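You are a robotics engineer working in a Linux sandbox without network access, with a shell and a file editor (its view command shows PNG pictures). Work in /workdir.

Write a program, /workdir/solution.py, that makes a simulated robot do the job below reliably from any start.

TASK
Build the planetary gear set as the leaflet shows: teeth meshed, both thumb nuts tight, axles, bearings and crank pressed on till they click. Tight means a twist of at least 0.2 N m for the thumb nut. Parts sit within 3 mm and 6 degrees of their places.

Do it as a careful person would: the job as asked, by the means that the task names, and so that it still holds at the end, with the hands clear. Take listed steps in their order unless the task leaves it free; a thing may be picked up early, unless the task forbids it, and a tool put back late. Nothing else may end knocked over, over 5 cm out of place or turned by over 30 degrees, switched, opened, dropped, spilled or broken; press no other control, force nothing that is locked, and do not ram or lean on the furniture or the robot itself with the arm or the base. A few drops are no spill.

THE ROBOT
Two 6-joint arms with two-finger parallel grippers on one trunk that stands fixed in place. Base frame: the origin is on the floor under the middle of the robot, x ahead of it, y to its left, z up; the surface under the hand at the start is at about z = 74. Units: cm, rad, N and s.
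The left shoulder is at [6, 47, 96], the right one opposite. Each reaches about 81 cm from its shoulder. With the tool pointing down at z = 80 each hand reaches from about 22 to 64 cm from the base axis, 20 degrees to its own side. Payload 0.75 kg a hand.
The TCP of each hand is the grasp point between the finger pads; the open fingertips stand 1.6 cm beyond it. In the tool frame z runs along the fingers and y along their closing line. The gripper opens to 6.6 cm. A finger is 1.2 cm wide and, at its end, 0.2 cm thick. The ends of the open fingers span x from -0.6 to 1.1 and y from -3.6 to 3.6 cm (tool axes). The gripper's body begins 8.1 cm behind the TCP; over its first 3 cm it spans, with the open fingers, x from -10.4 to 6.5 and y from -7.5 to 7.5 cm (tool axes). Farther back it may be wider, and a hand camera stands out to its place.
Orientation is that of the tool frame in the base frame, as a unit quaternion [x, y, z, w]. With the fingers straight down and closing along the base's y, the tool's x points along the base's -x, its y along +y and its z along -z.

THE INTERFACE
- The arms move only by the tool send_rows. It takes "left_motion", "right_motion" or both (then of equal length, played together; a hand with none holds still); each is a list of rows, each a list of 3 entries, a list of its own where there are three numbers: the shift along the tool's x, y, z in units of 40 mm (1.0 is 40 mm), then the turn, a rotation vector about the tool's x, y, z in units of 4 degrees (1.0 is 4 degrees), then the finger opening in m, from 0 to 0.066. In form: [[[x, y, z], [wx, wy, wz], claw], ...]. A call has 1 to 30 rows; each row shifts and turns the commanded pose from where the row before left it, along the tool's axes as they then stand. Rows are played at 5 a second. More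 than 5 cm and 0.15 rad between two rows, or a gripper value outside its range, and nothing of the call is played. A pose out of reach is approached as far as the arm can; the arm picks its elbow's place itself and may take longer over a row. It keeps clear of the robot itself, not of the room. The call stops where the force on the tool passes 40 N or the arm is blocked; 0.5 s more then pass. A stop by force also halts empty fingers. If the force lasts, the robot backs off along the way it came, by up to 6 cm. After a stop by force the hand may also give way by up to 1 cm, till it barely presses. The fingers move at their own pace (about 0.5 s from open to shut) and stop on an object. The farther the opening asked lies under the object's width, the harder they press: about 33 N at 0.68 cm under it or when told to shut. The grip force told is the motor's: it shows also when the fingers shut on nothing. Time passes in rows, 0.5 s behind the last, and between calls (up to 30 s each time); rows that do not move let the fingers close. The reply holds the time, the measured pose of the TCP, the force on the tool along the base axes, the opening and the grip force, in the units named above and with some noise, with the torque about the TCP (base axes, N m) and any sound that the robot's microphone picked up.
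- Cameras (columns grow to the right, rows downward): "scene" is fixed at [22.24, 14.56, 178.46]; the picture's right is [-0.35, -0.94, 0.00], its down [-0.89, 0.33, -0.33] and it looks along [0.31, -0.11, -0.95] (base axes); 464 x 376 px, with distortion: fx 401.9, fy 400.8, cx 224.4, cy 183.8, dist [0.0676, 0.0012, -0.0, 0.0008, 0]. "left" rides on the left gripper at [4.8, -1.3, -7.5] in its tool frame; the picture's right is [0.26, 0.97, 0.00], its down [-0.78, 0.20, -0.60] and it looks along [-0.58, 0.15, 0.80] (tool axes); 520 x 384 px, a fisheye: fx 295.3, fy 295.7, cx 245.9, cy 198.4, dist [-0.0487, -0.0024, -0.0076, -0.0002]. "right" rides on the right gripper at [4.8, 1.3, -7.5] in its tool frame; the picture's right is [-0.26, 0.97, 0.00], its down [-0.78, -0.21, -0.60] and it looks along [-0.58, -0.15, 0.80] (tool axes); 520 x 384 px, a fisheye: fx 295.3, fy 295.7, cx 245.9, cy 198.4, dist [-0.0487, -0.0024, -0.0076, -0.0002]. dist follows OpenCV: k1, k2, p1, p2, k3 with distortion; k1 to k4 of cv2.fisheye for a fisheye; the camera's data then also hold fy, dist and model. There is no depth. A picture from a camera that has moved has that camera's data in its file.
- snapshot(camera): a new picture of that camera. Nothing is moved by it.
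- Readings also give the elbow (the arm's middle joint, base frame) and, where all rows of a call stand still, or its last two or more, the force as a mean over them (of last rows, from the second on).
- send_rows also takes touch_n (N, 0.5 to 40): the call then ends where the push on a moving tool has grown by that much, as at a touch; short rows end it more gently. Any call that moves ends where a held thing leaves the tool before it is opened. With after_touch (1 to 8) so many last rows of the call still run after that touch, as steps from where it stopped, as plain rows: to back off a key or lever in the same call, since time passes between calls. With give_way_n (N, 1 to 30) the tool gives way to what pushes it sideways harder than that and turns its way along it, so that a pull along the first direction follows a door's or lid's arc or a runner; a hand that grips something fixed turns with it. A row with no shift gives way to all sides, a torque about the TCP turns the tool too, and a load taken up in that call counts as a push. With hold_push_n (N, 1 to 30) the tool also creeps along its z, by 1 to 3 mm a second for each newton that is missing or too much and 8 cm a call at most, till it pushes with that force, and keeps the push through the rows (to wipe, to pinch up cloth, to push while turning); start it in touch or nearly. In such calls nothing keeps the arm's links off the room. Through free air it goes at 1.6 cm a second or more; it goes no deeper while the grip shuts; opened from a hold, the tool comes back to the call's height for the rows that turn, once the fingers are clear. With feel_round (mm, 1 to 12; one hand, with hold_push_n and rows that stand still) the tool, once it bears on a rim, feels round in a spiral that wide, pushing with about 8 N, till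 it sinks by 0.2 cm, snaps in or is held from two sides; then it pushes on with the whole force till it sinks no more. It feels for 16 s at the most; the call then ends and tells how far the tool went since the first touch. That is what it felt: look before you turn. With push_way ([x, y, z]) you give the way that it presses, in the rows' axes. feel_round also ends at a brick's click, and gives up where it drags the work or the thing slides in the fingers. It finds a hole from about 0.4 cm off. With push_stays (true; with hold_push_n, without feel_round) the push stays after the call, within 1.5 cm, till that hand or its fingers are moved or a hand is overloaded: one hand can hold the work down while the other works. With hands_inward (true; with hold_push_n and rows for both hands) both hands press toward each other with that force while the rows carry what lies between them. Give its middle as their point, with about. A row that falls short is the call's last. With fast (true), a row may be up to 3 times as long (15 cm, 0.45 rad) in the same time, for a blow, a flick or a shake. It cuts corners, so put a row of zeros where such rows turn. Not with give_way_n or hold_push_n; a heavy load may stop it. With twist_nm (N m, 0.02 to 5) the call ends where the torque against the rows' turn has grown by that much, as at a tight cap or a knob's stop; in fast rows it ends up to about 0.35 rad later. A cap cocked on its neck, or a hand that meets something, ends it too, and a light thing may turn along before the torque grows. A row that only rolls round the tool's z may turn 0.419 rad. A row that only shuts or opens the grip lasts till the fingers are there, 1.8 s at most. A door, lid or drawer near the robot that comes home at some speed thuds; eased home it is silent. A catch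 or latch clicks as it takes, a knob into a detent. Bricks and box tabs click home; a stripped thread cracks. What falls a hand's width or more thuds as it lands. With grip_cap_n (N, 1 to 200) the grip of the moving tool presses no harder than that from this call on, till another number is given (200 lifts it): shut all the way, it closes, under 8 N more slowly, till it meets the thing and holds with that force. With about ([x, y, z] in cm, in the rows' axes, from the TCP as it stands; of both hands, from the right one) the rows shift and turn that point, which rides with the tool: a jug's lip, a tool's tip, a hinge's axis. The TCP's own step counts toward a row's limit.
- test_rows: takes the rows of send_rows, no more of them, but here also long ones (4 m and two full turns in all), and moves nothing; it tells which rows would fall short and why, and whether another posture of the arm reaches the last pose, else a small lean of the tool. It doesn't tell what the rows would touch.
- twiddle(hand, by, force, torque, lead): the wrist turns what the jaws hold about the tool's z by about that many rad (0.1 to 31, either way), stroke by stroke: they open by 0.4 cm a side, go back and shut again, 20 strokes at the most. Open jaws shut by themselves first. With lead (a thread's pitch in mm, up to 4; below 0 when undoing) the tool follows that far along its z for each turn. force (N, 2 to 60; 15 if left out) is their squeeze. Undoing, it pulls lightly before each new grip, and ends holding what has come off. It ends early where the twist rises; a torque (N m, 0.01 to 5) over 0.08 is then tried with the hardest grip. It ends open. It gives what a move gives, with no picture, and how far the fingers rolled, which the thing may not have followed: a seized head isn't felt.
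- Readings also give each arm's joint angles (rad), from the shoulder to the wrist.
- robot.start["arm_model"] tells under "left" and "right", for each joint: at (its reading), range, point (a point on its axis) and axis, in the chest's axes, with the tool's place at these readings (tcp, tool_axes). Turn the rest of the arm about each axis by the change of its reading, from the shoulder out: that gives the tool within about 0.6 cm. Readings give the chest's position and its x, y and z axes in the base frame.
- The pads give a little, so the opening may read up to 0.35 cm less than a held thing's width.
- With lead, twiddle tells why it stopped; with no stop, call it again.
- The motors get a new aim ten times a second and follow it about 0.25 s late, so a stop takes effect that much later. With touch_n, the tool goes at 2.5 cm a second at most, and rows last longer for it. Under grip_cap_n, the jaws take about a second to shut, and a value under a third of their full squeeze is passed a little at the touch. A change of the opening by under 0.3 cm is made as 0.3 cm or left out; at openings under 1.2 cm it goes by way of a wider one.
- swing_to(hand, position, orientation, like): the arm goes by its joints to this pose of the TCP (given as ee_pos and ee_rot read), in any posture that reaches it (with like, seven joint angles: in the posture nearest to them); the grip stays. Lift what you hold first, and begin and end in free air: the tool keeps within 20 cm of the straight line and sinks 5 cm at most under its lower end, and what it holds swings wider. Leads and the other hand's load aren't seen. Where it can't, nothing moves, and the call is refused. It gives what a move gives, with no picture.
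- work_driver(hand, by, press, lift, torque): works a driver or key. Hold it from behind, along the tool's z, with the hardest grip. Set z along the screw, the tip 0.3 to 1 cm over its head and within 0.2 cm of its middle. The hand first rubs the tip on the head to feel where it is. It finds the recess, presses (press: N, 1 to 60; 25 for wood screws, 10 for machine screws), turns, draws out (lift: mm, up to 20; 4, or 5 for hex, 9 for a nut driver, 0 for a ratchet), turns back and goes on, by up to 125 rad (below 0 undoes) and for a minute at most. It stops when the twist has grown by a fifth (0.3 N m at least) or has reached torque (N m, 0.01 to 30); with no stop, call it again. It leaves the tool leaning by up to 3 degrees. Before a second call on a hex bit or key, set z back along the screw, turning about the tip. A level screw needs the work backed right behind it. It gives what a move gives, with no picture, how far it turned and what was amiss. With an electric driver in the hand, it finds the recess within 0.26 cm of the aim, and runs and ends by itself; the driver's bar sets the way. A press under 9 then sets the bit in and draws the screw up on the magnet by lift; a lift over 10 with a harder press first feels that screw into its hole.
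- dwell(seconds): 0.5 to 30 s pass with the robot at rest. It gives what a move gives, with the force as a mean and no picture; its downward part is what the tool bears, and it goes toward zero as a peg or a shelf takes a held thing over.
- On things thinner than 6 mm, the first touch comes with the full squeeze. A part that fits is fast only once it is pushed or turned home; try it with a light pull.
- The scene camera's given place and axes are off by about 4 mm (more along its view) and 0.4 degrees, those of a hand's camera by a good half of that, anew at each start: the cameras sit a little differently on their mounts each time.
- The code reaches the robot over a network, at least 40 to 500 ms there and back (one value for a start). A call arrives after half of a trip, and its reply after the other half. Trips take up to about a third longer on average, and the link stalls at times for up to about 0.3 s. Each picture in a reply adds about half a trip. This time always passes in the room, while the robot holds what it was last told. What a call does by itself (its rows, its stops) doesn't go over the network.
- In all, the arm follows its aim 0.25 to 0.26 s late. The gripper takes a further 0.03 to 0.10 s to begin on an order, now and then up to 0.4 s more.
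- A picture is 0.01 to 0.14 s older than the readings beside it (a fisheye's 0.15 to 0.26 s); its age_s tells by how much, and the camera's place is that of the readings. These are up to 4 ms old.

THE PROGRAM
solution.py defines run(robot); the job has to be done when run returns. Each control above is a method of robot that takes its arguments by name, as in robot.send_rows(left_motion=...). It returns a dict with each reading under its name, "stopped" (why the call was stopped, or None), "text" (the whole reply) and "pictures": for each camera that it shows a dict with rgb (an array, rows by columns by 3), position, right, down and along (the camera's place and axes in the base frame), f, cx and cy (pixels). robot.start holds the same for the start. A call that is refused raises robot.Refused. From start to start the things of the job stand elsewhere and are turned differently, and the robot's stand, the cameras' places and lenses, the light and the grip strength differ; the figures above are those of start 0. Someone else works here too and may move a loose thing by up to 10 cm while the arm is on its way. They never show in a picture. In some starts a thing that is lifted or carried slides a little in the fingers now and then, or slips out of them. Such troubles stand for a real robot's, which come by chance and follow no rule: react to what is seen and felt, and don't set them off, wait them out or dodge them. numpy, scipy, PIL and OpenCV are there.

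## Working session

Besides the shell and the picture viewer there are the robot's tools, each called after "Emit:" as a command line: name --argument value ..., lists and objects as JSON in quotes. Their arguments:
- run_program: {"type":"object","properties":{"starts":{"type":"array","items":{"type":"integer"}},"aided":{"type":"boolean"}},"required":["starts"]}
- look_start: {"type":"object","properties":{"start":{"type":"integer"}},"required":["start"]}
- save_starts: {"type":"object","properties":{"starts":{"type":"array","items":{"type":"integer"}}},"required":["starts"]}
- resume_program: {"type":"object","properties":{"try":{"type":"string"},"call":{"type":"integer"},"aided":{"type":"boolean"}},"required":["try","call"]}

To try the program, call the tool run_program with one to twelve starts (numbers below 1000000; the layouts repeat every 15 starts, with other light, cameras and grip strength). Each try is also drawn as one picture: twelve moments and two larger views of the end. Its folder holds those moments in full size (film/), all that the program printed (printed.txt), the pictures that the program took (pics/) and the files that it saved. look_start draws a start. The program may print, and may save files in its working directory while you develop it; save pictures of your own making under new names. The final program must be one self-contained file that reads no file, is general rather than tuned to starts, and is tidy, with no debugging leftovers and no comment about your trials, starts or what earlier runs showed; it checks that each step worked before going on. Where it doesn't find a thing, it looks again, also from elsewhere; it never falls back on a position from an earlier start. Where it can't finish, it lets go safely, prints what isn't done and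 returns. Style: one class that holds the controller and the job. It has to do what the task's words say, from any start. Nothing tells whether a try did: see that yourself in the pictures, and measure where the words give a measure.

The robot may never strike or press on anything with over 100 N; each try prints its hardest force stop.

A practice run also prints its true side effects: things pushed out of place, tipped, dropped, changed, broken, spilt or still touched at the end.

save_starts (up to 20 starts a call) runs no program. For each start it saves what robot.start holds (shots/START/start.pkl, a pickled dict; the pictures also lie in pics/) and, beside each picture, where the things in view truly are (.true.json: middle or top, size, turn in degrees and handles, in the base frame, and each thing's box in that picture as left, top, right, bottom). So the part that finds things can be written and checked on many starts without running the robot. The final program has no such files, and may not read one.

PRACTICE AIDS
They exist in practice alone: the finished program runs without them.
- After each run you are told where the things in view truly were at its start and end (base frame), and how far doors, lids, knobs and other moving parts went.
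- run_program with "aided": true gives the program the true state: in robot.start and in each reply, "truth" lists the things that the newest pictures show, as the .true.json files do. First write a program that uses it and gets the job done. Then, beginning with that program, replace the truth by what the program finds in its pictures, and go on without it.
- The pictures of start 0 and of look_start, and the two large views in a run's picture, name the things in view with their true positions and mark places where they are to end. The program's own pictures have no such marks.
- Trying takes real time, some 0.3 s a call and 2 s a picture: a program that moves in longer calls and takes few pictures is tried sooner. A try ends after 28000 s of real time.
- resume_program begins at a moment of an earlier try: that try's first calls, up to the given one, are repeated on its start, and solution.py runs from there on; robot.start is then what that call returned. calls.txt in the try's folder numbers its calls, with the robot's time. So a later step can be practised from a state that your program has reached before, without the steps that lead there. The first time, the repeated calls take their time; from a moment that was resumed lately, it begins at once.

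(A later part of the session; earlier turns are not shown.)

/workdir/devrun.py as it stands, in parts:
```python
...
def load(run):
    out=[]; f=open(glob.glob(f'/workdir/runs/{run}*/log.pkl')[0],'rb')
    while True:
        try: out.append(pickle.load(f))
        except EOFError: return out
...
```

```bash
cd /workdir && cat src/e_hand.py && cat solution.py && cat devrun.py off.py build.py mont.py
```

```text
    # ------------------------------------------------------------ handling

    def load(self, hand):
        return self.reply[hand + "_force"][2]

    def travel(self, hand, goal, height):
        """Goes to a pose by way of a safe height of the fingertips."""
        tool = self.tool(hand)
        for stage in (tool, goal) if apart(tool[:3, 3], goal[:3, 3]) > 1.5 else ():
            lack = height - apply(stage, TIPS)[2]
            if lack > 0.5:
                self.go(hand, raised(stage, lack))
        self.go(hand, goal, pace=2.5)

    def come_down(self, hand, point, place, within=0.1):
        """Brings a point of the tool down to a place, in steps that correct its way."""
        for _ in range(7):
            miss = place - apply(self.tool(hand), point)
            if miss[2] > -within and np.hypot(*miss[:2]) < 0.2:
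                break
            self.nudge(hand, np.r_[miss[:2], min(miss[2] * (0.6 if miss[2] < -0.3 else 0.85), 0)], point)
        return place - apply(self.tool(hand), point)

    def rub_in(self, hand, point, mouth, depth=0.2, force=4.0, wiggle=0.03):
        """Lowers a point into a mouth; while it bears on the rim, it is rubbed toward and round the middle."""
        sag, free, rubs = self.sag[hand], self.load(hand), 0
        for _ in range(26):
            miss = mouth - apply(self.tool(hand), point)
            if miss[2] > depth or rubs > 16:
                break
            load = self.load(hand) - free
            side = miss[:2]
            if load > 2:
                rubs += 1
                side = side + 0.018 * max(rubs - 4, 0) * heading(1.1 * rubs)[:2]
                side *= np.clip(np.linalg.norm(side), 0.1, 0.2) / (np.linalg.norm(side) + 1e-9)
            down = min(max(-0.6 * miss[2], 0.25), (force - load) / 10)
            self.nudge(hand, np.r_[side, -down], point, wiggle)
            self.trace("rub", 10 * (mouth - apply(self.tool(hand), point)) @ -rot_z(bearing(hand, mouth)), self.reply[hand + "_force"])
        self.sag[hand] = sag
        return miss[2] > depth

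    def slide_down(self, hand, point, height, wiggle=0.04):
        """Runs a part that is on its way in down to a height, working it loose where it sticks."""
        line, free, tries = self.tool(hand), 1.5, 0
        start = apply(line, point)[2]
        while tries < 5:
            now = apply(self.tool(hand), point)[2]
            if now > height + 0.3 and self.load(hand) - free < 5:
                self.go(hand, raised(line, max(now - 1.2, height + 0.05) - start), pace=0.4, free=False)
            else:
                self.push(hand, 3 + tries, point, wiggle * (1 + tries))
            after = apply(self.tool(hand), point)[2]
            self.trace("slide", 10 * (apply(self.tool(hand), point) - np.r_[apply(line, point)[:2], height]), self.reply[hand + "_force"])
            if after < height + 0.12:
                break
            tries += after > now - 0.05
        return after - height

    def press_home(self, hand, point=TIPS):
        """Presses harder and harder till something clicks."""
        clicks = self.clicks
        for force in (8, 14, 20, 26, 31, 35):
            z = self.push(hand, force, point)
            self.trace("press", force, z, self.reply[hand + "_force"], self.clicks)
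            if self.clicks > clicks or self.reply["stopped"]:
                break
        return self.clicks > clicks

    def trace(self, *words):
        pass
import sys; sys.path.insert(0,'/workdir')
from gear import *
from devrun import *
def run(robot):
    b=restore(GearSetBuilder,robot,'010','cal'); b.sag={h:np.array([0,-.009,0,0,0,0]) for h in SHOULDER}; b.clicks=0
    b.trace=lambda *a: say('   ',*[np.round(x,1) if isinstance(x,(np.ndarray,list)) else x for x in a],extra(b.reply))
    h='right'; pl=b.plate; rack=upright(65.03-.75,-42.65-.75,74,np.radians(-102-1.2))
    def take(kind,f,tilt):
        part=SHAPES[kind]; gh,w=GRIPS[kind]; c=f[:3,3]; az=bearing(h,c)+(0.45 if kind=='axle' and c[1]>-43 else 0)*0
        b.claw[h]=OPEN; b.travel(h,hand_pose(c+[0,0,gh+5],az,tilt),86); v=b.look(h)
        g,s,n,_=fit_part(v,part,f,(1,1,.1,.005,.005,1e-3),20); say(kind,'far',s,n,g[:3,3]-c); f=g; c=f[:3,3]
        b.claw[h]=w+1.8; b.go(h,hand_pose(c+[0,0,gh+1.2],az,tilt),pace=1.5); v=b.look(h)
        g,s,n,_=fit_part(v,part,f,(.5,.5,.1,.005,.005,1e-3),8); say('near',s,n,g[:3,3]-c); f=g; c=f[:3,3]
        say('down',b.come_down(h,TIPS,c+[0,0,gh])); b.grip(h,0); held=inverse(b.tool(h))@f; say('held',held[:3,3],b.opening(h)); held[1,3]=0
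        b.go(h,raised(b.tool(h),2),pace=.6,free=False); show(b,h,'lift',c); return held
    def over(kind,held,local,tilt):
        part=SHAPES[kind]; pt=held[:3,3]; c=apply(b.plate,local); G=hand_pose(c,bearing(h,c),tilt); G=shifted(G,c-apply(G,pt))
        b.travel(h,raised(G,1.2),87); v=b.look(h)
        f,s,n,_=fit_part(v,SHAPES['plate'],b.plate,(.4,.4,.2,.01,.01,.02),8,paint(v,part,v['tool']@held)); say('plate',s,n,difference(f,b.plate)); b.plate=f
        g,s,n,_=fit_part(v,part,v['tool']@held,(.07,.07,.2,.02,.02,1e-3)); say('in hand',s,n,difference(g,v['tool']@held)); return apply(b.plate,local)
    held=take('bearing',rack@pose(RACK['bearing'][0]),0); c=over('bearing',held,[0,0,1.8],0); pt=held[:3,3]
    say(b.rub_in(h,pt,c)); b.push(h,5,pt); show(b,h,'in',c); b.push(h,0,pt); b.grip(h,3.4); b.go(h,raised(b.tool(h),2)); b.look(h)
    b.claw[h]=1.3; b.go(h,hand_pose(c+[0,0,1.3],bearing(h,c))); b.come_down(h,TIPS,c+[0,0,.5]); say(b.press_home(h)); show(b,h,'pressed',c); b.push(h,0)
    b.go(h,raised(b.tool(h),3)); b.grip(h,OPEN); b.look(h); checkpoint(b,'bearing')
    for k in range(2):
        f=rack@pose(RACK['axle'][k]); tilt=0
        while not all(b.can_reach(h,hand_pose(f[:3,3]+[0,0,z],bearing(h,f[:3,3]),tilt)) for z in (2,12)): tilt+=.03
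        say('tilt',tilt); held=take('axle',f,tilt); pt=held[:3,3]; c=over('axle',held,AXLES[2+k]+[0,0,1.8],tilt)
        say(b.rub_in(h,pt,c)); say(b.slide_down(h,pt,c[2]-1.3)); say(b.press_home(h,pt),apply(b.tool(h),pt)-c); b.push(h,0,pt); b.grip(h,2.6); b.go(h,raised(b.tool(h),4)); b.look(h)
    checkpoint(b,'axles')
"""Logging proxy, checkpoints."""
import pickle, time, numpy as np, glob, copy, os
np.set_printoptions(precision=2,suppress=True,linewidth=200)
class Proxy:
    def __init__(s,robot,n0=0):
        s.r=robot; s.start=robot.start; s.Refused=robot.Refused; s.n=n0; s.f=open('log.pkl','wb'); pickle.dump(('start',0,{},robot.start),s.f); s.last=robot.start
    def __getattr__(s,name):
        def call(**kw):
            try: r=getattr(s.r,name)(**kw)
            except s.r.Refused as e:
                pickle.dump((name,s.n,kw,str(e)),s.f); raise
            s.n+=1; s.last=r; pickle.dump((name,s.n,kw,r),s.f); s.f.flush(); return r
        return call
def load(run):
    out=[]; f=open(glob.glob(f'/workdir/runs/{run}*/log.pkl')[0],'rb')
    while True:
        try: out.append(pickle.load(f))
        except EOFError: return out
def state(b): return {k:v for k,v in b.__dict__.items() if k!='robot' and not callable(v)}
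def checkpoint(b,name):
    pickle.dump((b.robot.n,state(b)),open(f'ck_{name}.pkl','wb')); say('CHECKPOINT',name,b.robot.n)
def restore(cls,robot,run,name):
    n,st=pickle.load(open(glob.glob(f'/workdir/runs/{run}*/ck_{name}.pkl')[0],'rb'))
    b=cls.__new__(cls); b.__dict__.update(st); b.robot=Proxy(robot,n); return b
def say(*a):
    with open('say.txt','a') as f: print(*a,file=f)
def extra(r):
    return ' | '.join(l for l in r['text'].split('\n') if not l.startswith(('t:','left_','right_','chest','left joints','right joints')))
def truth(b,name=None):
    r=b.robot.snapshot(camera='scene'); return [t for t in r['truth'] if name is None or t['name']==name]
def tr(T,name): return [t for t in T if t['name']==name]
def show(b,h,tag,ref=None):
    r=b.reply; t=b.tips(h); say(tag,'tips',t if ref is None else t-ref,'aim-meas',(b.aim[h]-b.reading(h))[:3,3],'F',np.array(r[h+'_force']),'T',r[h+'_ft_torque'],'w',r[h+'_gripper_width'],r[h+'_grip_force'],r['stopped'] or '',extra(r)[:300])
"""Offline helpers: views of a run, overlays."""
import sys; sys.path.insert(0,'/workdir')
import gear; from gear import *
from devrun import *
from mont import mont
import pickle,glob
class Dummy:
    def __init__(s,start): s.start=start; s.Refused=Exception
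def builder(run,ck):
    n,st=pickle.load(open(glob.glob(f'/workdir/runs/{run}*/ck_{ck}.pkl')[0],'rb'))
    b=GearSetBuilder.__new__(GearSetBuilder); b.__dict__.update(st); return b
def views_of(run,b):
    out=[]; last=None
    for name,n,kw,r in load(run):
        if name!='snapshot':
            if isinstance(r,dict) and 'left_ee_pos' in r: last=r
            continue
        cam=kw['camera']; p=r['pictures'][cam]
        def mk(cam=cam,p=p,last=last,n=n):
            b.reply=last
            if cam=='scene': v=make_view(p,camera_pose(p))
            else:
                reading=camera_pose(p)@inverse(b.given_mount[cam]); tool=b.corrected(cam,reading)
                v=make_view(p,tool@b.mount[cam]); v.update(reading=reading,tool=tool,rim=v['blind'])
                v['blind']=v['rim']|paint_fingers(v,b.mount[cam],last[cam+'_gripper_width'])
            w=b.wood.get(cam); v['wood']=wood_colour(v) if w is None else w; v['raw']=p['rgb']; v['cam']=cam; v['n']=n
            return v
        out.append(mk)
    return out
def overlay(v,items,size=None,k=5,at=None,dots=True):
    """items: list of (part, frame)"""
    c=pixels_of(v,apply(items[0][1],[0,0,items[0][0]['height']/2]) if at is None else at)
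    if size is None:
        m=paint(v,*items[0]); ys,xs=np.nonzero(m); size=int(max(np.ptp(xs),np.ptp(ys))/2+10) if len(xs) else 40
    k=min(k,200/size)
    A=np.array([[-k,0,k*(c[0]+size)],[0,-k,k*(c[1]+size)]]) if v['cam']!='scene' else np.array([[k,0,k*(size-c[0])],[0,k,k*(size-c[1])]])
    im=cv2.warpAffine(np.ascontiguousarray(v['raw'][...,::-1]),A,(int(2*size*k),)*2,flags=cv2.INTER_CUBIC)
    for part,f in items if dots else ():
        P,T,C=outline(v,part,f)
        for u in pixels_of(v,apply(f,P))@A[:,:2].T+A[:,2]:
            if np.all(np.abs(u)<5000): cv2.circle(im,(int(u[0]*16),int(u[1]*16)),14,(255,0,255) if part['colour'] in('green','yellow') else (0,255,0),-1,cv2.LINE_AA,4)
    return im
def refine(views,guesses,make,p0,spread=(1,1,1e-3,1e-4,1e-4,.3),steps=None):
    """shared shape parameters by least squares on edge offsets"""
    p=np.array(p0,float); fr=[fit_part(v,make(p),g,spread,search=20)[0] for v,g in zip(views,guesses)]
    for it in range(6):
        JJ=np.eye(len(p))*1.0; Jr=np.zeros(len(p)); rs=[]
        for i,v in enumerate(views):
            part=make(p); fr[i],share,n,_=fit_part(v,part,fr[i],spread)
            P,T,C=outline(v,part,fr[i]); pix,nr=edge_pixels(v,inverse(v['eye'])@fr[i],P,T)
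            ok=sample(cv2.dilate(v['blind'],np.ones((5,5),np.uint8)),pix,255)==0; P,C,pix,nr=P[ok],C[ok],pix[ok],nr[ok]
            off,found=find_edges(v,C,pix,nr,3); cols=[]
            for j in range(len(p)):
                q=p.copy(); q[j]+=0.02; P2,T2,C2=outline(v,make(q),fr[i]); pix2=pixels_of(v,apply(fr[i],P2))
                d=np.linalg.norm(P[:,None]-P2[None],axis=2); m=d.argmin(1); cols.append(((pix2[m]-pix)*nr).sum(1)/0.02*(d.min(1)<0.035))
            J=np.array(cols).T; W=apply(fr[i],P)
            N=np.stack([((pixels_of(v,W+1e-3*a)-pix)*nr).sum(1)/1e-3 for a in np.eye(3)[:2]],1)
            w=np.sqrt(found/(1+(off/0.8)**2)**2); J,N,r=J*w[:,None],N*w[:,None],off*w
            Pn=np.eye(len(r))-N@np.linalg.pinv(N); JJ+=J.T@Pn@J; Jr+=J.T@Pn@r; rs.append(np.median(np.abs(off[found])))
        p+=np.clip(np.linalg.solve(JJ,Jr),-.15,.15)
    return p,fr,np.array(rs)
import glob
open('/workdir/gear.py','w').write(''.join(open(f).read() for f in sorted(glob.glob('/workdir/src/*.py'))))
import cv2,glob,numpy as np,sys
def mont(ims,cols,k=1,out='/workdir/v/b.png',labels=None):
    ims=[cv2.resize(i,None,fx=k,fy=k,interpolation=cv2.INTER_CUBIC) if k!=1 else i.copy() for i in ims]
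    H=max(i.shape[0] for i in ims);W=max(i.shape[1] for i in ims)
    ims=[cv2.copyMakeBorder(i,0,H-i.shape[0],0,W-i.shape[1],0) for i in ims]
    if labels:
        for i,l in zip(ims,labels): cv2.putText(i,str(l),(3,14),0,0.5,(0,0,0),3); cv2.putText(i,str(l),(3,14),0,0.5,(0,255,255),1)
    while len(ims)%cols: ims.append(ims[0]*0)
    cv2.imwrite(out,np.vstack([np.hstack(ims[r:r+cols]) for r in range(0,len(ims),cols)]))
if __name__=='__main__':
    run,cols,k=sys.argv[1],int(sys.argv[2]),float(sys.argv[3])
    fs=sorted(glob.glob(f'/workdir/runs/{run}*/pics/*.png'))
    fs=[f for f in fs if '/000_' not in f]
    idx=eval('list(range(len(fs)))['+sys.argv[4]+']') if ':' in sys.argv[4] else [int(x) for x in sys.argv[4].split(',')]
    box=[int(x) for x in sys.argv[5:9]] if len(sys.argv)>5 else None
    ims=[cv2.imread(fs[i]) for i in idx]
    if box: ims=[i[box[1]:box[3],box[0]:box[2]] for i in ims]
    ims=[cv2.rotate(i,cv2.ROTATE_180) if 'scene' not in fs[j] else i for i,j in zip(ims,idx)]
    mont(ims,cols,k,labels=[f'{i}:'+fs[i].split('/')[-1][:-4] for i in idx]); print(len(fs))
```

View /workdir/start0/pics/000_scene.png

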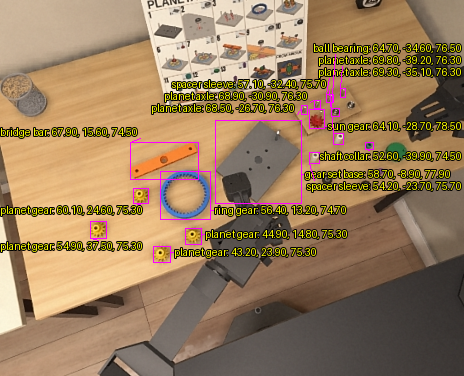

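```bash
cd /workdir && ls runs runs/016_start2 runs/016_start2/* | head -80; ls shots; cat runs/016_start2/say.txt | head -120
```

```text
runs/016_start2/calls.txt
runs/016_start2/ck_axles.pkl
runs/016_start2/ck_bearing.pkl
runs/016_start2/film.png
runs/016_start2/log.pkl
runs/016_start2/printed.txt
runs/016_start2/say.txt
runs/016_start2/solution.py

runs:
002_start5
003_start0
004_start0
005_start5
007_start17
007_start2
008_start1
009_start0
010_start2
011_start2
012_start2
013_start2
014_start2
015_start2
016_start2

runs/016_start2:
calls.txt
ck_axles.pkl
ck_bearing.pkl
film
film.png
log.pkl
pics
printed.txt
say.txt
solution.py

runs/016_start2/film:
00_75s.png
01_87s.png
02_103s.png
03_116s.png
04_130s.png
05_154s.png
06_174s.png
07_206s.png
08_229s.png
09_256s.png
10_301s.png
11_326s.png

runs/016_start2/pics:
051_right.json
051_right.png
056_right.json
056_right.png
059_right.json
059_right.png
073_right.json
073_right.png
111_right.json
111_right.png
130_right.json
130_right.png
136_right.json
136_right.png
139_right.json
139_right.png
150_right.json
150_right.png
169_right.json
169_right.png
175_right.json
175_right.png
178_right.json
178_right.png
188_right.json
188_right.png
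216_right.json
0
1
10
11
12
13
14
15
16
17
18
19
2
20
21
22
23
24
25
26
27
28
29
3
35
4
5
50
6
65
7
8
9
bearing far 0.8392857142857143 47 [ 0.09 -0.12 -0.06]
near 0.8214285714285714 46 [-0.09 -0.03  0.08]
down [-0.04  0.02  0.12]
held [0.35 0.02 1.97] 2.03
lift tips [0.27 0.01 2.33] aim-meas [0.42 0.04 1.65] F [ 3.2  0.5 -2.2] T [-0.03, -0.09, 0.0] w 2.03 33.0  
plate 0.8666666666666667 78 [-0.04  0.04  0.1   0.    0.    0.  ]
in hand 0.8297872340425532 39 [-0.01 -0.01 -0.   -0.   -0.01  0.  ]
    rub [-1.8 -1.1  4.7] [-3.  -1.7  0.8] 
    rub [-1.  -0.3  0.9] [-2.7 -2.4  0.7] 
    rub [ 1.4  0.7 -0.7] [-0.7 -1.9  1.9] 
    rub [ 0.6  0.6 -0.8] [-1.2 -1.   4.8] 
    rub [ 0.5  0.4 -0.7] [-1.8 -1.1  2.6] 
    rub [ 0.   0.  -1.4] [-5.4 -3.4  7. ] 
    rub [-1.4 -0.4 -0.8] [ 3.6  3.6 -1.4] 
    rub [-0.4 -0.2 -1.7] [-3.  -1.5  8.6] 
    rub [-0.7  0.  -1.3] [ 4.   3.2 -0.9] 
    rub [ 0.4 -0.1 -1.4] [-6.  -3.9  6.5] 
    rub [-0.  -0.2 -1. ] [ 4.7  2.7 -1.6] 
    rub [-0.1 -0.4 -1.4] [-4.4 -4.6  5.7] 
    rub [ 1.  -0.  -1.1] [1.8 1.5 2.8] 
    rub [ 0.9  0.1 -1.4] [-3.2 -2.  10. ] 
    rub [-1.8  0.2 -0.8] [ 1.2 -0.4 -2.3] 
    rub [ 0.3  0.5 -1.2] [-5.5 -4.5  4.4] 
    rub [ 0.1  0.6 -1.2] [-2.1 -2.5  4.4] 
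    rub [-0.   0.6 -1.3] [-0.7 -0.4  6.3] 
    rub [-1.9 -0.1 -1.8] [ 0.6  1.6 -1.7] 
    rub [-0.7 -0.3 -2. ] [-8.9 -6.6  7.3] 
    rub [ 0.7 -0.2 -1.6] [-1.6  0.3  0.2] 
    rub [ 1.1 -0.  -1.8] [-2.6 -0.3  8.2] 
    rub [ 0.8 -0.4 -1.4] [ 3.4  3.  -0.7] 
    rub [ 0.4 -0.1 -1.9] [-3.  -2.4  3.5] 
    rub [ 0.5 -0.2 -2.1] [-8.2 -5.9  6.3] 
True
in tips [0.07 0.04 0.03] aim-meas [-0.43 -0.17 -0.81] F [-4.1 -2.3  7.7] T [0.02, -0.1, 0.02] w 2.03 32.8  
    press 8 76.0686656349411 [2.2 1.5 8.6] 0 
    press 14 76.0499463942443 [-2.5 -1.5 13.2] 0 
    press 20 76.03848178173988 [ 0.5  0.1 18.2] 0 
    press 26 75.93879863109395 [ 2.6  1.2 23. ] 0 heard: snap
    press 31 75.92882693859761 [-1.2 -1.  24.9] 0 
    press 35 75.92877065644853 [-2.1 -1.3 29.1] 0 
False
pressed tips [-0.12 -0.06  0.02] aim-meas [-1.64 -1.12 -3.61] F [-2.1 -1.3 29.1] T [-0.01, -0.01, 0.05] w 1.35 0.0  
CHECKPOINT bearing 101
tilt 0
axle far 0.85 34 [ 0.24 -0.08 -0.08]
near 0.7 28 [-0.05  0.01 -0.  ]
down [ 0.06 -0.12  0.03]
held [ 0.05 -0.08  3.5 ] 0.67
lift tips [-0.29  0.11  3.59] aim-meas [ 0.5  -0.2   2.01] F [ 2.2 -0.4 -3.3] T [0.0, -0.13, -0.01] w 0.67 33.2  
plate 0.9801980198019802 99 [ 0.11  0.1  -0.02 -0.   -0.    0.  ]
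in hand 0.36363636363636365 4 [-0.03 -0.02  0.04  0.   -0.02 -0.  ]
    rub [-1.2  0.3  6.2] [-0.5 -0.5  1.1] 
    rub [-0.4  0.3  1.9] [-1.1 -0.5  1.1] 
    rub [ 0.   0.1 -1.6] [-1.  -0.2  0.4] 
    rub [-0.  -0.  -3.7] [-4.1 -1.9  0.6] 
True
    slide [-0.3 -0.2  1.9] [-3.1 -1.8  2.2] 
    slide [0.  0.1 1. ] [0.6 0.2 5.3] 
0.1024396680190165
    press 8 74.64122413031637 [-2.9 -1.7  8.8] 0 
    press 14 74.5315868352223 [ 5.   3.4 14.6] 0 heard: snap
    press 20 74.52155078894673 [ 4.2  2.5 18.4] 0 
    press 26 74.51245734077226 [-2.2 -1.2 20.4] 0 
    press 31 74.47243097154016 [ 1.4  1.1 22.4] 0 
    press 35 74.14684507021744 [ 5.3  3.6 22.5] 0 
False [-0.04 -0.03 -1.72]
tilt 0.06
axle far 0.825 33 [ 0.05  0.01 -0.04]
near 0.75 30 [-0.06 -0.    0.04]
down [-0.16 -0.02  0.1 ]
held [ 0.56 -0.02  3.47] 0.67
lift tips [0.06 0.04 3.49] aim-meas [ 0.54 -0.01  2.2 ] F [ 0.5  0.4 -2.8] T [-0.04, -0.15, -0.01] w 0.67 33.0  
plate 0.9777777777777777 88 [-0.09 -0.1  -0.03 -0.    0.   -0.  ]
in hand 0.16666666666666666 3 [-0.01 -0.   -0.1   0.   -0.   -0.  ]
    rub [-2.9  0.2  7.1] [-2.  -1.6  0.5] 
    rub [2.5 0.5 5. ] [-0.5 -1.1 -0.3] 
    rub [-2.4 -0.3  0.5] [-1.7 -2.2 -0.1] 
    rub [ 0.4 -0.3 -1.4] [-4.6 -4.2  8.4] 
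    rub [-1.2  0.  -0.8] [ 0.1  0.5 -2. ] 
    rub [ 0.8  0.7 -0.6] [-4.  -3.8  5.6] 
    rub [-0.4  0.3 -1.4] [-0.7  0.   2.1] 
    rub [ 0.1 -0.3 -4.4] [-2.4 -2.1  0.8] 
True
    slide [-0.4 -0.3  1.8] [-1.9 -1.1  7.4] 
    slide [-0.5 -0.4  1.8] [-0.8 -0.1  5.4] 
    slide [-0.7 -0.3  1.7] [-1.8 -1.7  6.4] 
    slide [-0.4 -0.3  1.5] [-1.1 -0.3 10.4] 
    slide [-0.4 -0.3  1.6] [-0.5 -0.2 10.2] 
    slide [-1.3 -0.5  0.3] [1.7 1.1 9.9] heard: snap
0.028718683535004175
    press 8 74.59285044702366 [-1.4 -1.4  9.9] 0 
    press 14 74.57974197515117 [-2.2 -2.  15.3] 0 
    press 20 74.56972167891836 [-1.2 -0.2 18.1] 0 
    press 26 74.48714482386876 [ 2.6  1.6 22.1] 0 
    press 31 74.33297821010618 [ 1.5  1.9 22.4] 0 
    press 35 74.19203691781696 [ 0.4  0.3 27.2] 0 
False [-0.1  -0.07 -1.68]
CHECKPOINT axles 177
```

```bash
cd /workdir && python3 - <<'E'
from devrun import *
L=load('016')
for n,i,kw,r in L:
    if isinstance(r,dict) and 'snap' in r.get('text',''): print(r.keys()); print(r['text']); break
import json
for t in json.load(open('shots/2/pics/000_scene.true.json')) if False else []: print(t)
E
ls shots/2 shots/2/*; python3 - <<'E'
import json,glob
f=glob.glob('/workdir/shots/2/**/*scene*.true.json',recursive=True)[0]
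d=json.load(open(f))
for t in (d if isinstance(d,list) else d['things']): print(t)
E
```

```text
dict_keys(['stopped', 'text', 't', 'left_ee_pos', 'left_ee_rot', 'left_force', 'left_mean force', 'left_ft_torque', 'left_gripper_width', 'left_grip_force', 'left_joint angles', 'left_elbow', 'right_ee_pos', 'right_ee_rot', 'right_force', 'right_mean force', 'right_ft_torque', 'right_gripper_width', 'right_grip_force', 'right_joint angles', 'right_elbow', "right joints allow a turn about the tool's z of", 'chest position', 'chest axes', 'heard', 'pictures'])
t: 176.1
left_ee_pos: [34.49, 38.93, 102.15]
left_ee_rot: [-0.018, 0.999, -0.039, -0.008]
left_force: [0.3, 0.0, 0.2]
left_mean force: [0.27, 0.18, -0.05]
left_ft_torque: [0.0, 0.0, -0.01]
left_gripper_width: 6.59
left_grip_force: 0.0
left_joint angles: [0.222, -0.201, 0.0, 1.923, 0.082, 1.417, 0.244]
left_elbow: [5.89, 47.01, 126.6]
right_ee_pos: [50.24, -13.37, 77.58]
right_ee_rot: [-0.337, 0.941, 0.023, 0.01]
right_force: [2.6, 1.2, 23.0]
right_mean force: [1.67, 1.31, 22.71]
right_ft_torque: [-0.14, 0.2, 0.05]
right_gripper_width: 1.35
right_grip_force: 0.0
right_joint angles: [0.637, 0.916, 0.0, 1.068, 0.042, 1.126, -0.07]
right_elbow: [27.99, -30.7, 109.6]
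right joints allow a turn about the tool's z of: [3.142, -2.967]
chest position: [-0.05, -0.01, 95.99]
chest axes: [[1.0, 0.0, 0.0004], [0.0, 1.0, -0.0001], [-0.0004, 0.0001, 1.0]]
heard: snap
shots/2/start.pkl

shots/2:
pics
start.pkl

shots/2/pics:
000_left.json
000_left.png
000_left.true.json
000_right.json
000_right.png
000_right.true.json
000_scene.json
000_scene.png
000_scene.true.json
{'name': 'gear set base', 'centre': [50.0, -13.8, 77.9], 'size': [19.6, 14.4, 7.8], 'yaw': -110.0, 'tilt': 0, 'foot_top_z': [74.0, 81.8], 'box': [211, 140, 288, 220]}
{'name': 'planet gear', 'centre': [37.4, 21.2, 75.3], 'size': [4.1, 4.1, 2.6], 'yaw': -95.0, 'tilt': 0, 'foot_top_z': [74.0, 76.6], 'box': [124, 140, 139, 154]}
{'name': 'planet gear', 'centre': [45.0, 30.6, 75.3], 'size': [4.1, 4.1, 2.6], 'yaw': -100.0, 'tilt': 0, 'foot_top_z': [74.0, 76.6], 'box': [115, 103, 129, 117]}
{'name': 'planet gear', 'centre': [47.0, 20.1, 75.3], 'size': [4.1, 4.1, 2.6], 'yaw': -78.0, 'tilt': 0, 'foot_top_z': [74.0, 76.6], 'box': [147, 118, 161, 131]}
{'name': 'planet gear', 'centre': [52.9, 29.1, 75.3], 'size': [4.1, 4.1, 2.6], 'yaw': -85.0, 'tilt': 0, 'foot_top_z': [74.0, 76.6], 'box': [135, 85, 148, 100]}
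{'name': 'ring gear', 'centre': [49.7, 7.8, 74.7], 'size': [13.2, 13.2, 1.4], 'yaw': -100.0, 'tilt': 0, 'foot_top_z': [74.0, 75.4], 'box': [169, 119, 212, 162]}
{'name': 'sun gear', 'centre': [61.5, -37.0, 78.5], 'size': [4.0, 4.0, 7.4], 'yaw': -102.0, 'tilt': 0, 'foot_top_z': [74.8, 82.2], 'box': [329, 186, 344, 200]}
{'name': 'bridge bar', 'centre': [64.1, 15.4, 74.5], 'size': [18.8, 3.2, 1.0], 'yaw': -81.0, 'tilt': 0, 'foot_top_z': [74.0, 75.0], 'box': [169, 72, 228, 108]}
{'name': 'spacer sleeve', 'centre': [63.4, -18.9, 75.7], 'size': [1.8, 1.8, 3.4], 'yaw': -90.0, 'tilt': 0, 'foot_top_z': [74.0, 77.4], 'box': [285, 150, 293, 158]}
{'name': 'spacer sleeve', 'centre': [52.9, -38.1, 75.7], 'size': [1.8, 1.8, 3.4], 'yaw': -95.0, 'tilt': 0, 'foot_top_z': [74.0, 77.4], 'box': [319, 216, 328, 222]}
{'name': 'shaft collar', 'centre': [46.3, -31.9, 74.5], 'size': [1.6, 1.6, 1.1], 'yaw': -112.0, 'tilt': 0, 'foot_top_z': [74.0, 75.1], 'box': [289, 222, 295, 228]}
{'name': 'planet axle', 'centre': [66.3, -36.5, 76.3], 'size': [1.3, 1.3, 4.2], 'yaw': -102.0, 'tilt': 0, 'foot_top_z': [74.2, 78.4], 'box': [341, 176, 348, 181]}
{'name': 'planet axle', 'centre': [65.4, -40.6, 76.3], 'size': [1.3, 1.3, 4.2], 'yaw': -102.0, 'tilt': 0, 'foot_top_z': [74.2, 78.4], 'box': [351, 187, 359, 192]}
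{'name': 'planet axle', 'centre': [64.6, -44.7, 76.3], 'size': [1.3, 1.3, 4.2], 'yaw': -102.0, 'tilt': 0, 'foot_top_z': [74.2, 78.4], 'box': [362, 198, 369, 202]}
{'name': 'planet axle', 'centre': [63.8, -48.8, 76.3], 'size': [1.3, 1.3, 4.2], 'yaw': -102.0, 'tilt': 0, 'foot_top_z': [74.2, 78.4], 'box': [372, 208, 380, 213]}
{'name': 'ball bearing', 'centre': [60.3, -42.9, 76.5], 'size': [2.2, 2.2, 0.7], 'yaw': -102.0, 'tilt': 0, 'foot_top_z': [76.2, 76.9], 'box': [348, 204, 356, 212]}
```

```bash
cd /workdir && cat runs/010_start2/solution.py | head -60; cat runs/010_start2/say.txt | head -30
```

```text
import sys; sys.path.insert(0,'/workdir')
from gear import *
from devrun import *
def run(robot):
    b=GearSetBuilder(Proxy(robot)); T=robot.start['truth']
    tb=tr(T,'gear set base')[0]; plate=upright(*tb['centre'][:2],TABLE,np.radians(tb['yaw']))
    def viewpose(h,c,height,daz=0,tilt=0,back=0):
        az=bearing(h,c)+daz
        for t in np.radians(np.arange(tilt,50,3)):
            tips=np.r_[c[:2],height]-heading(az)*((height-c[2])*np.tan(t+0.35)+back)
            P=hand_pose(tips,az,t)
            if b.can_reach(h,P): return P
    for h in ('left','right'):
        m=MIRROR[h]
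        b.go(h,hand_pose([46,-55*m,92],0)); say(h,'fingers',b.find_fingers(h,b.look(h)),(b.mount[h]-b.given_mount[h])[:3,3])
        sights=[]
        for height,daz,tilt,back in [(90,0,0,0),(86,0.5,0,2),(86,-0.5,0,2),(85,0,25,-3),(86,0,0,6)]:
            P=viewpose(h,plate[:3,3],height,daz,tilt,back)
            b.go(h,P,rest=1); v=b.look(h)
            f,share,n,I=fit_part(v,SHAPES['plate'],plate,[1,1,1,.06,.06,.08],search=30); say(h,share.round(2),n,difference(f,plate))
            if share>0.6: sights.append((v['reading'],inverse(v['tool'])@f))
            pl,rms=b.calibrate(h,sights)
        say('cal',h,rms,b.joint_error[h]*1000,b.place_error[h],difference(pl,plate)); b.plate=pl
        if h=='left': b.go(h,hand_pose([35,40,100],0))
    checkpoint(b,'cal')
    h='right'; b.grip(h,0)
    for name,p in (('table',np.array([56,-29,74.])),('plate',apply(pl,[3,-3.5,1.8]))):
        az=bearing(h,p); b.go(h,hand_pose(np.r_[p[:2],85],az)); G=hand_pose(p+[0,0,1.5],az)
        b.go(h,G,rest=2); show(b,h,name,p)
        for k in range(4): b.go(h,G,pace=1.5,rest=1); show(b,h,' again',p)
        b.go(h,hand_pose(p-[0,0,1.],az),pace=.5,rest=2); show(b,h,' down',p)
        if name=='plate':
            for k in range(5):
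                b.play(h,[raised(b.aim[h],-.5*(j+1)) for j in range(3)],rest=2); show(b,h,' deeper',p)
            b.play(h,[raised(b.aim[h],1.5*(j+1)) for j in range(5)],rest=2); show(b,h,' back',p)
            for F in (10,25):
                r=b.robot.send_rows(right_motion=[[[0,0,0],[0,0,0],0]]*12,hold_push_n=F); b.note(h,r); show(b,h,' hold',p)
                b.play(h,[],rest=3); show(b,h,' still',p)
        b.go(h,hand_pose(np.r_[p[:2],85],az),rest=2); show(b,h,' up',p)
left fingers True [ 0.27 -0.05 -0.  ]
left 0.93 180 [-0.36  0.04 -0.   -0.04  0.06  0.06]
left 0.91 161 [ 1.38  1.17  0.02 -0.   -0.01  0.03]
left 0.96 177 [ 1.11  0.92  0.17 -0.    0.    0.01]
left 0.91 173 [ 1.32  1.03 -0.02 -0.   -0.    0.02]
left 0.91 149 [ 1.25  1.04  0.02  0.   -0.    0.03]
cal left 0.44607698465578266 [ -0.02   2.63   7.11 -60.61 -14.49 -33.32] [0.   0.   0.19] [1.31 1.06 0.   0.   0.   0.02]
right fingers True [-0.2   0.04 -0.21]
right 0.98 177 [-0.19  1.42  0.14  0.05 -0.01  0.04]
right 0.99 177 [-0.44 -0.34  0.04  0.    0.    0.05]
right 0.97 166 [-0.11 -0.39 -0.01  0.    0.    0.05]
right 0.94 168 [ 0.19 -0.53 -0.08 -0.01 -0.01  0.01]
right 0.99 167 [-0.09 -0.83 -0.04  0.   -0.   -0.02]
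cal right 0.5981338295420398 [  0.04   1.47  11.87 -38.28  21.85  67.26] [ 0.   -0.    0.49] [-0.13 -0.78  0.    0.    0.   -0.02]
CHECKPOINT cal 37
table tips [-0.08  0.03  1.33] aim-meas [-0.18  0.03 -0.27] F [-0.7 -0.3  1.3] T [0.02, 0.05, 0.02] w 0.0 25.5  
 again tips [-0.1   0.01  1.34] aim-meas [0.3  0.06 0.97] F [ 0.3  0.  -0.6] T [0.0, -0.05, 0.0] w 0.0 26.7  
 again tips [-0.03 -0.02  1.37] aim-meas [0.36 0.07 1.13] F [ 3.4  1.7 -1.2] T [-0.09, 0.11, 0.01] w 0.0 25.7  
 again tips [-0.02  0.    1.4 ] aim-meas [0.37 0.08 1.23] F [ 4.7  1.4 -1.8] T [-0.09, 0.11, 0.04] w 0.0 25.6  
 again tips [ 0.   -0.1   1.69] aim-meas [0.48 0.25 1.33] F [-0.4  0.2 -2.7] T [0.08, -0.1, 0.01] w 0.0 25.7  
 down tips [ 0.1  -0.02  0.11] aim-meas [-0.14  0.19 -1.22] F [-9.8 -4.7 22.3] T [-0.27, 0.57, 0.01] w 0.0 25.6  
 up tips [0.27 0.11 9.95] aim-meas [0.31 0.28 1.74] F [ 0.5  0.3 -2.3] T [0.1, -0.08, 0.0] w 0.0 25.8  
plate tips [0.06 0.09 1.78] aim-meas [-0.22 -0.07 -0.43] F [0.3 0.1 1.4] T [-0.1, 0.04, 0.01] w 0.0 26.3  
 again tips [0.04 0.02 1.48] aim-meas [ 0.04  0.15 -0.01] F [-4.2 -3.9  1.5] T [0.03, -0.11, 0.01] w 0.0 25.8  
 again tips [ 0.15 -0.05  1.5 ] aim-meas [-0.11  0.23  0.66] F [ 1.9  1.8 -1.4] T [0.08, -0.06, -0.02] w 0.0 25.5  
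 again tips [-0.23 -0.11  1.17] aim-meas [0.06 0.45 1.08] F [ 4.7  2.8 -1.8] T [-0.09, 0.09, 0.02] w 0.0 25.4  
 again tips [-0.08  0.03  1.5 ] aim-meas [0.37 0.48 1.31] F [-0.1 -0.6 -2.7] T [0.09, -0.08, -0.01] w 0.0 25.5  
 down tips [0.06 0.1  0.14] aim-meas [-0.3  -0.11 -1.54] F [-8.6 -7.1 23.4] T [-0.36, 0.38, 0.02] w 0.0 25.8  
 deeper tips [0.22 0.03 0.21] aim-meas [0. 0. 0.] F [1.5 0.4 1. ] T [-0.08, 0.06, 0.0] w 0.0 0.0 stopped in row 4 (right hand): the force on the tool passed its limit at 48 N (the readings are from after the stop); the commanded pose is now the measured one stops so far: 1, the hardest at 48 N | stopped in row 4 (right hand): the force on the tool passed its limit at 48 N (the readings are from after the stop); the commanded pose is now the measured one
 deeper tips [0.35 0.11 0.17] aim-meas [-0.12 -0.08 -1.47] F [-8.5 -7.2 21.1] T [-0.36, 0.4, 0.01] w 0.0 0.1  stops so far: 1, the hardest at 48 N
```

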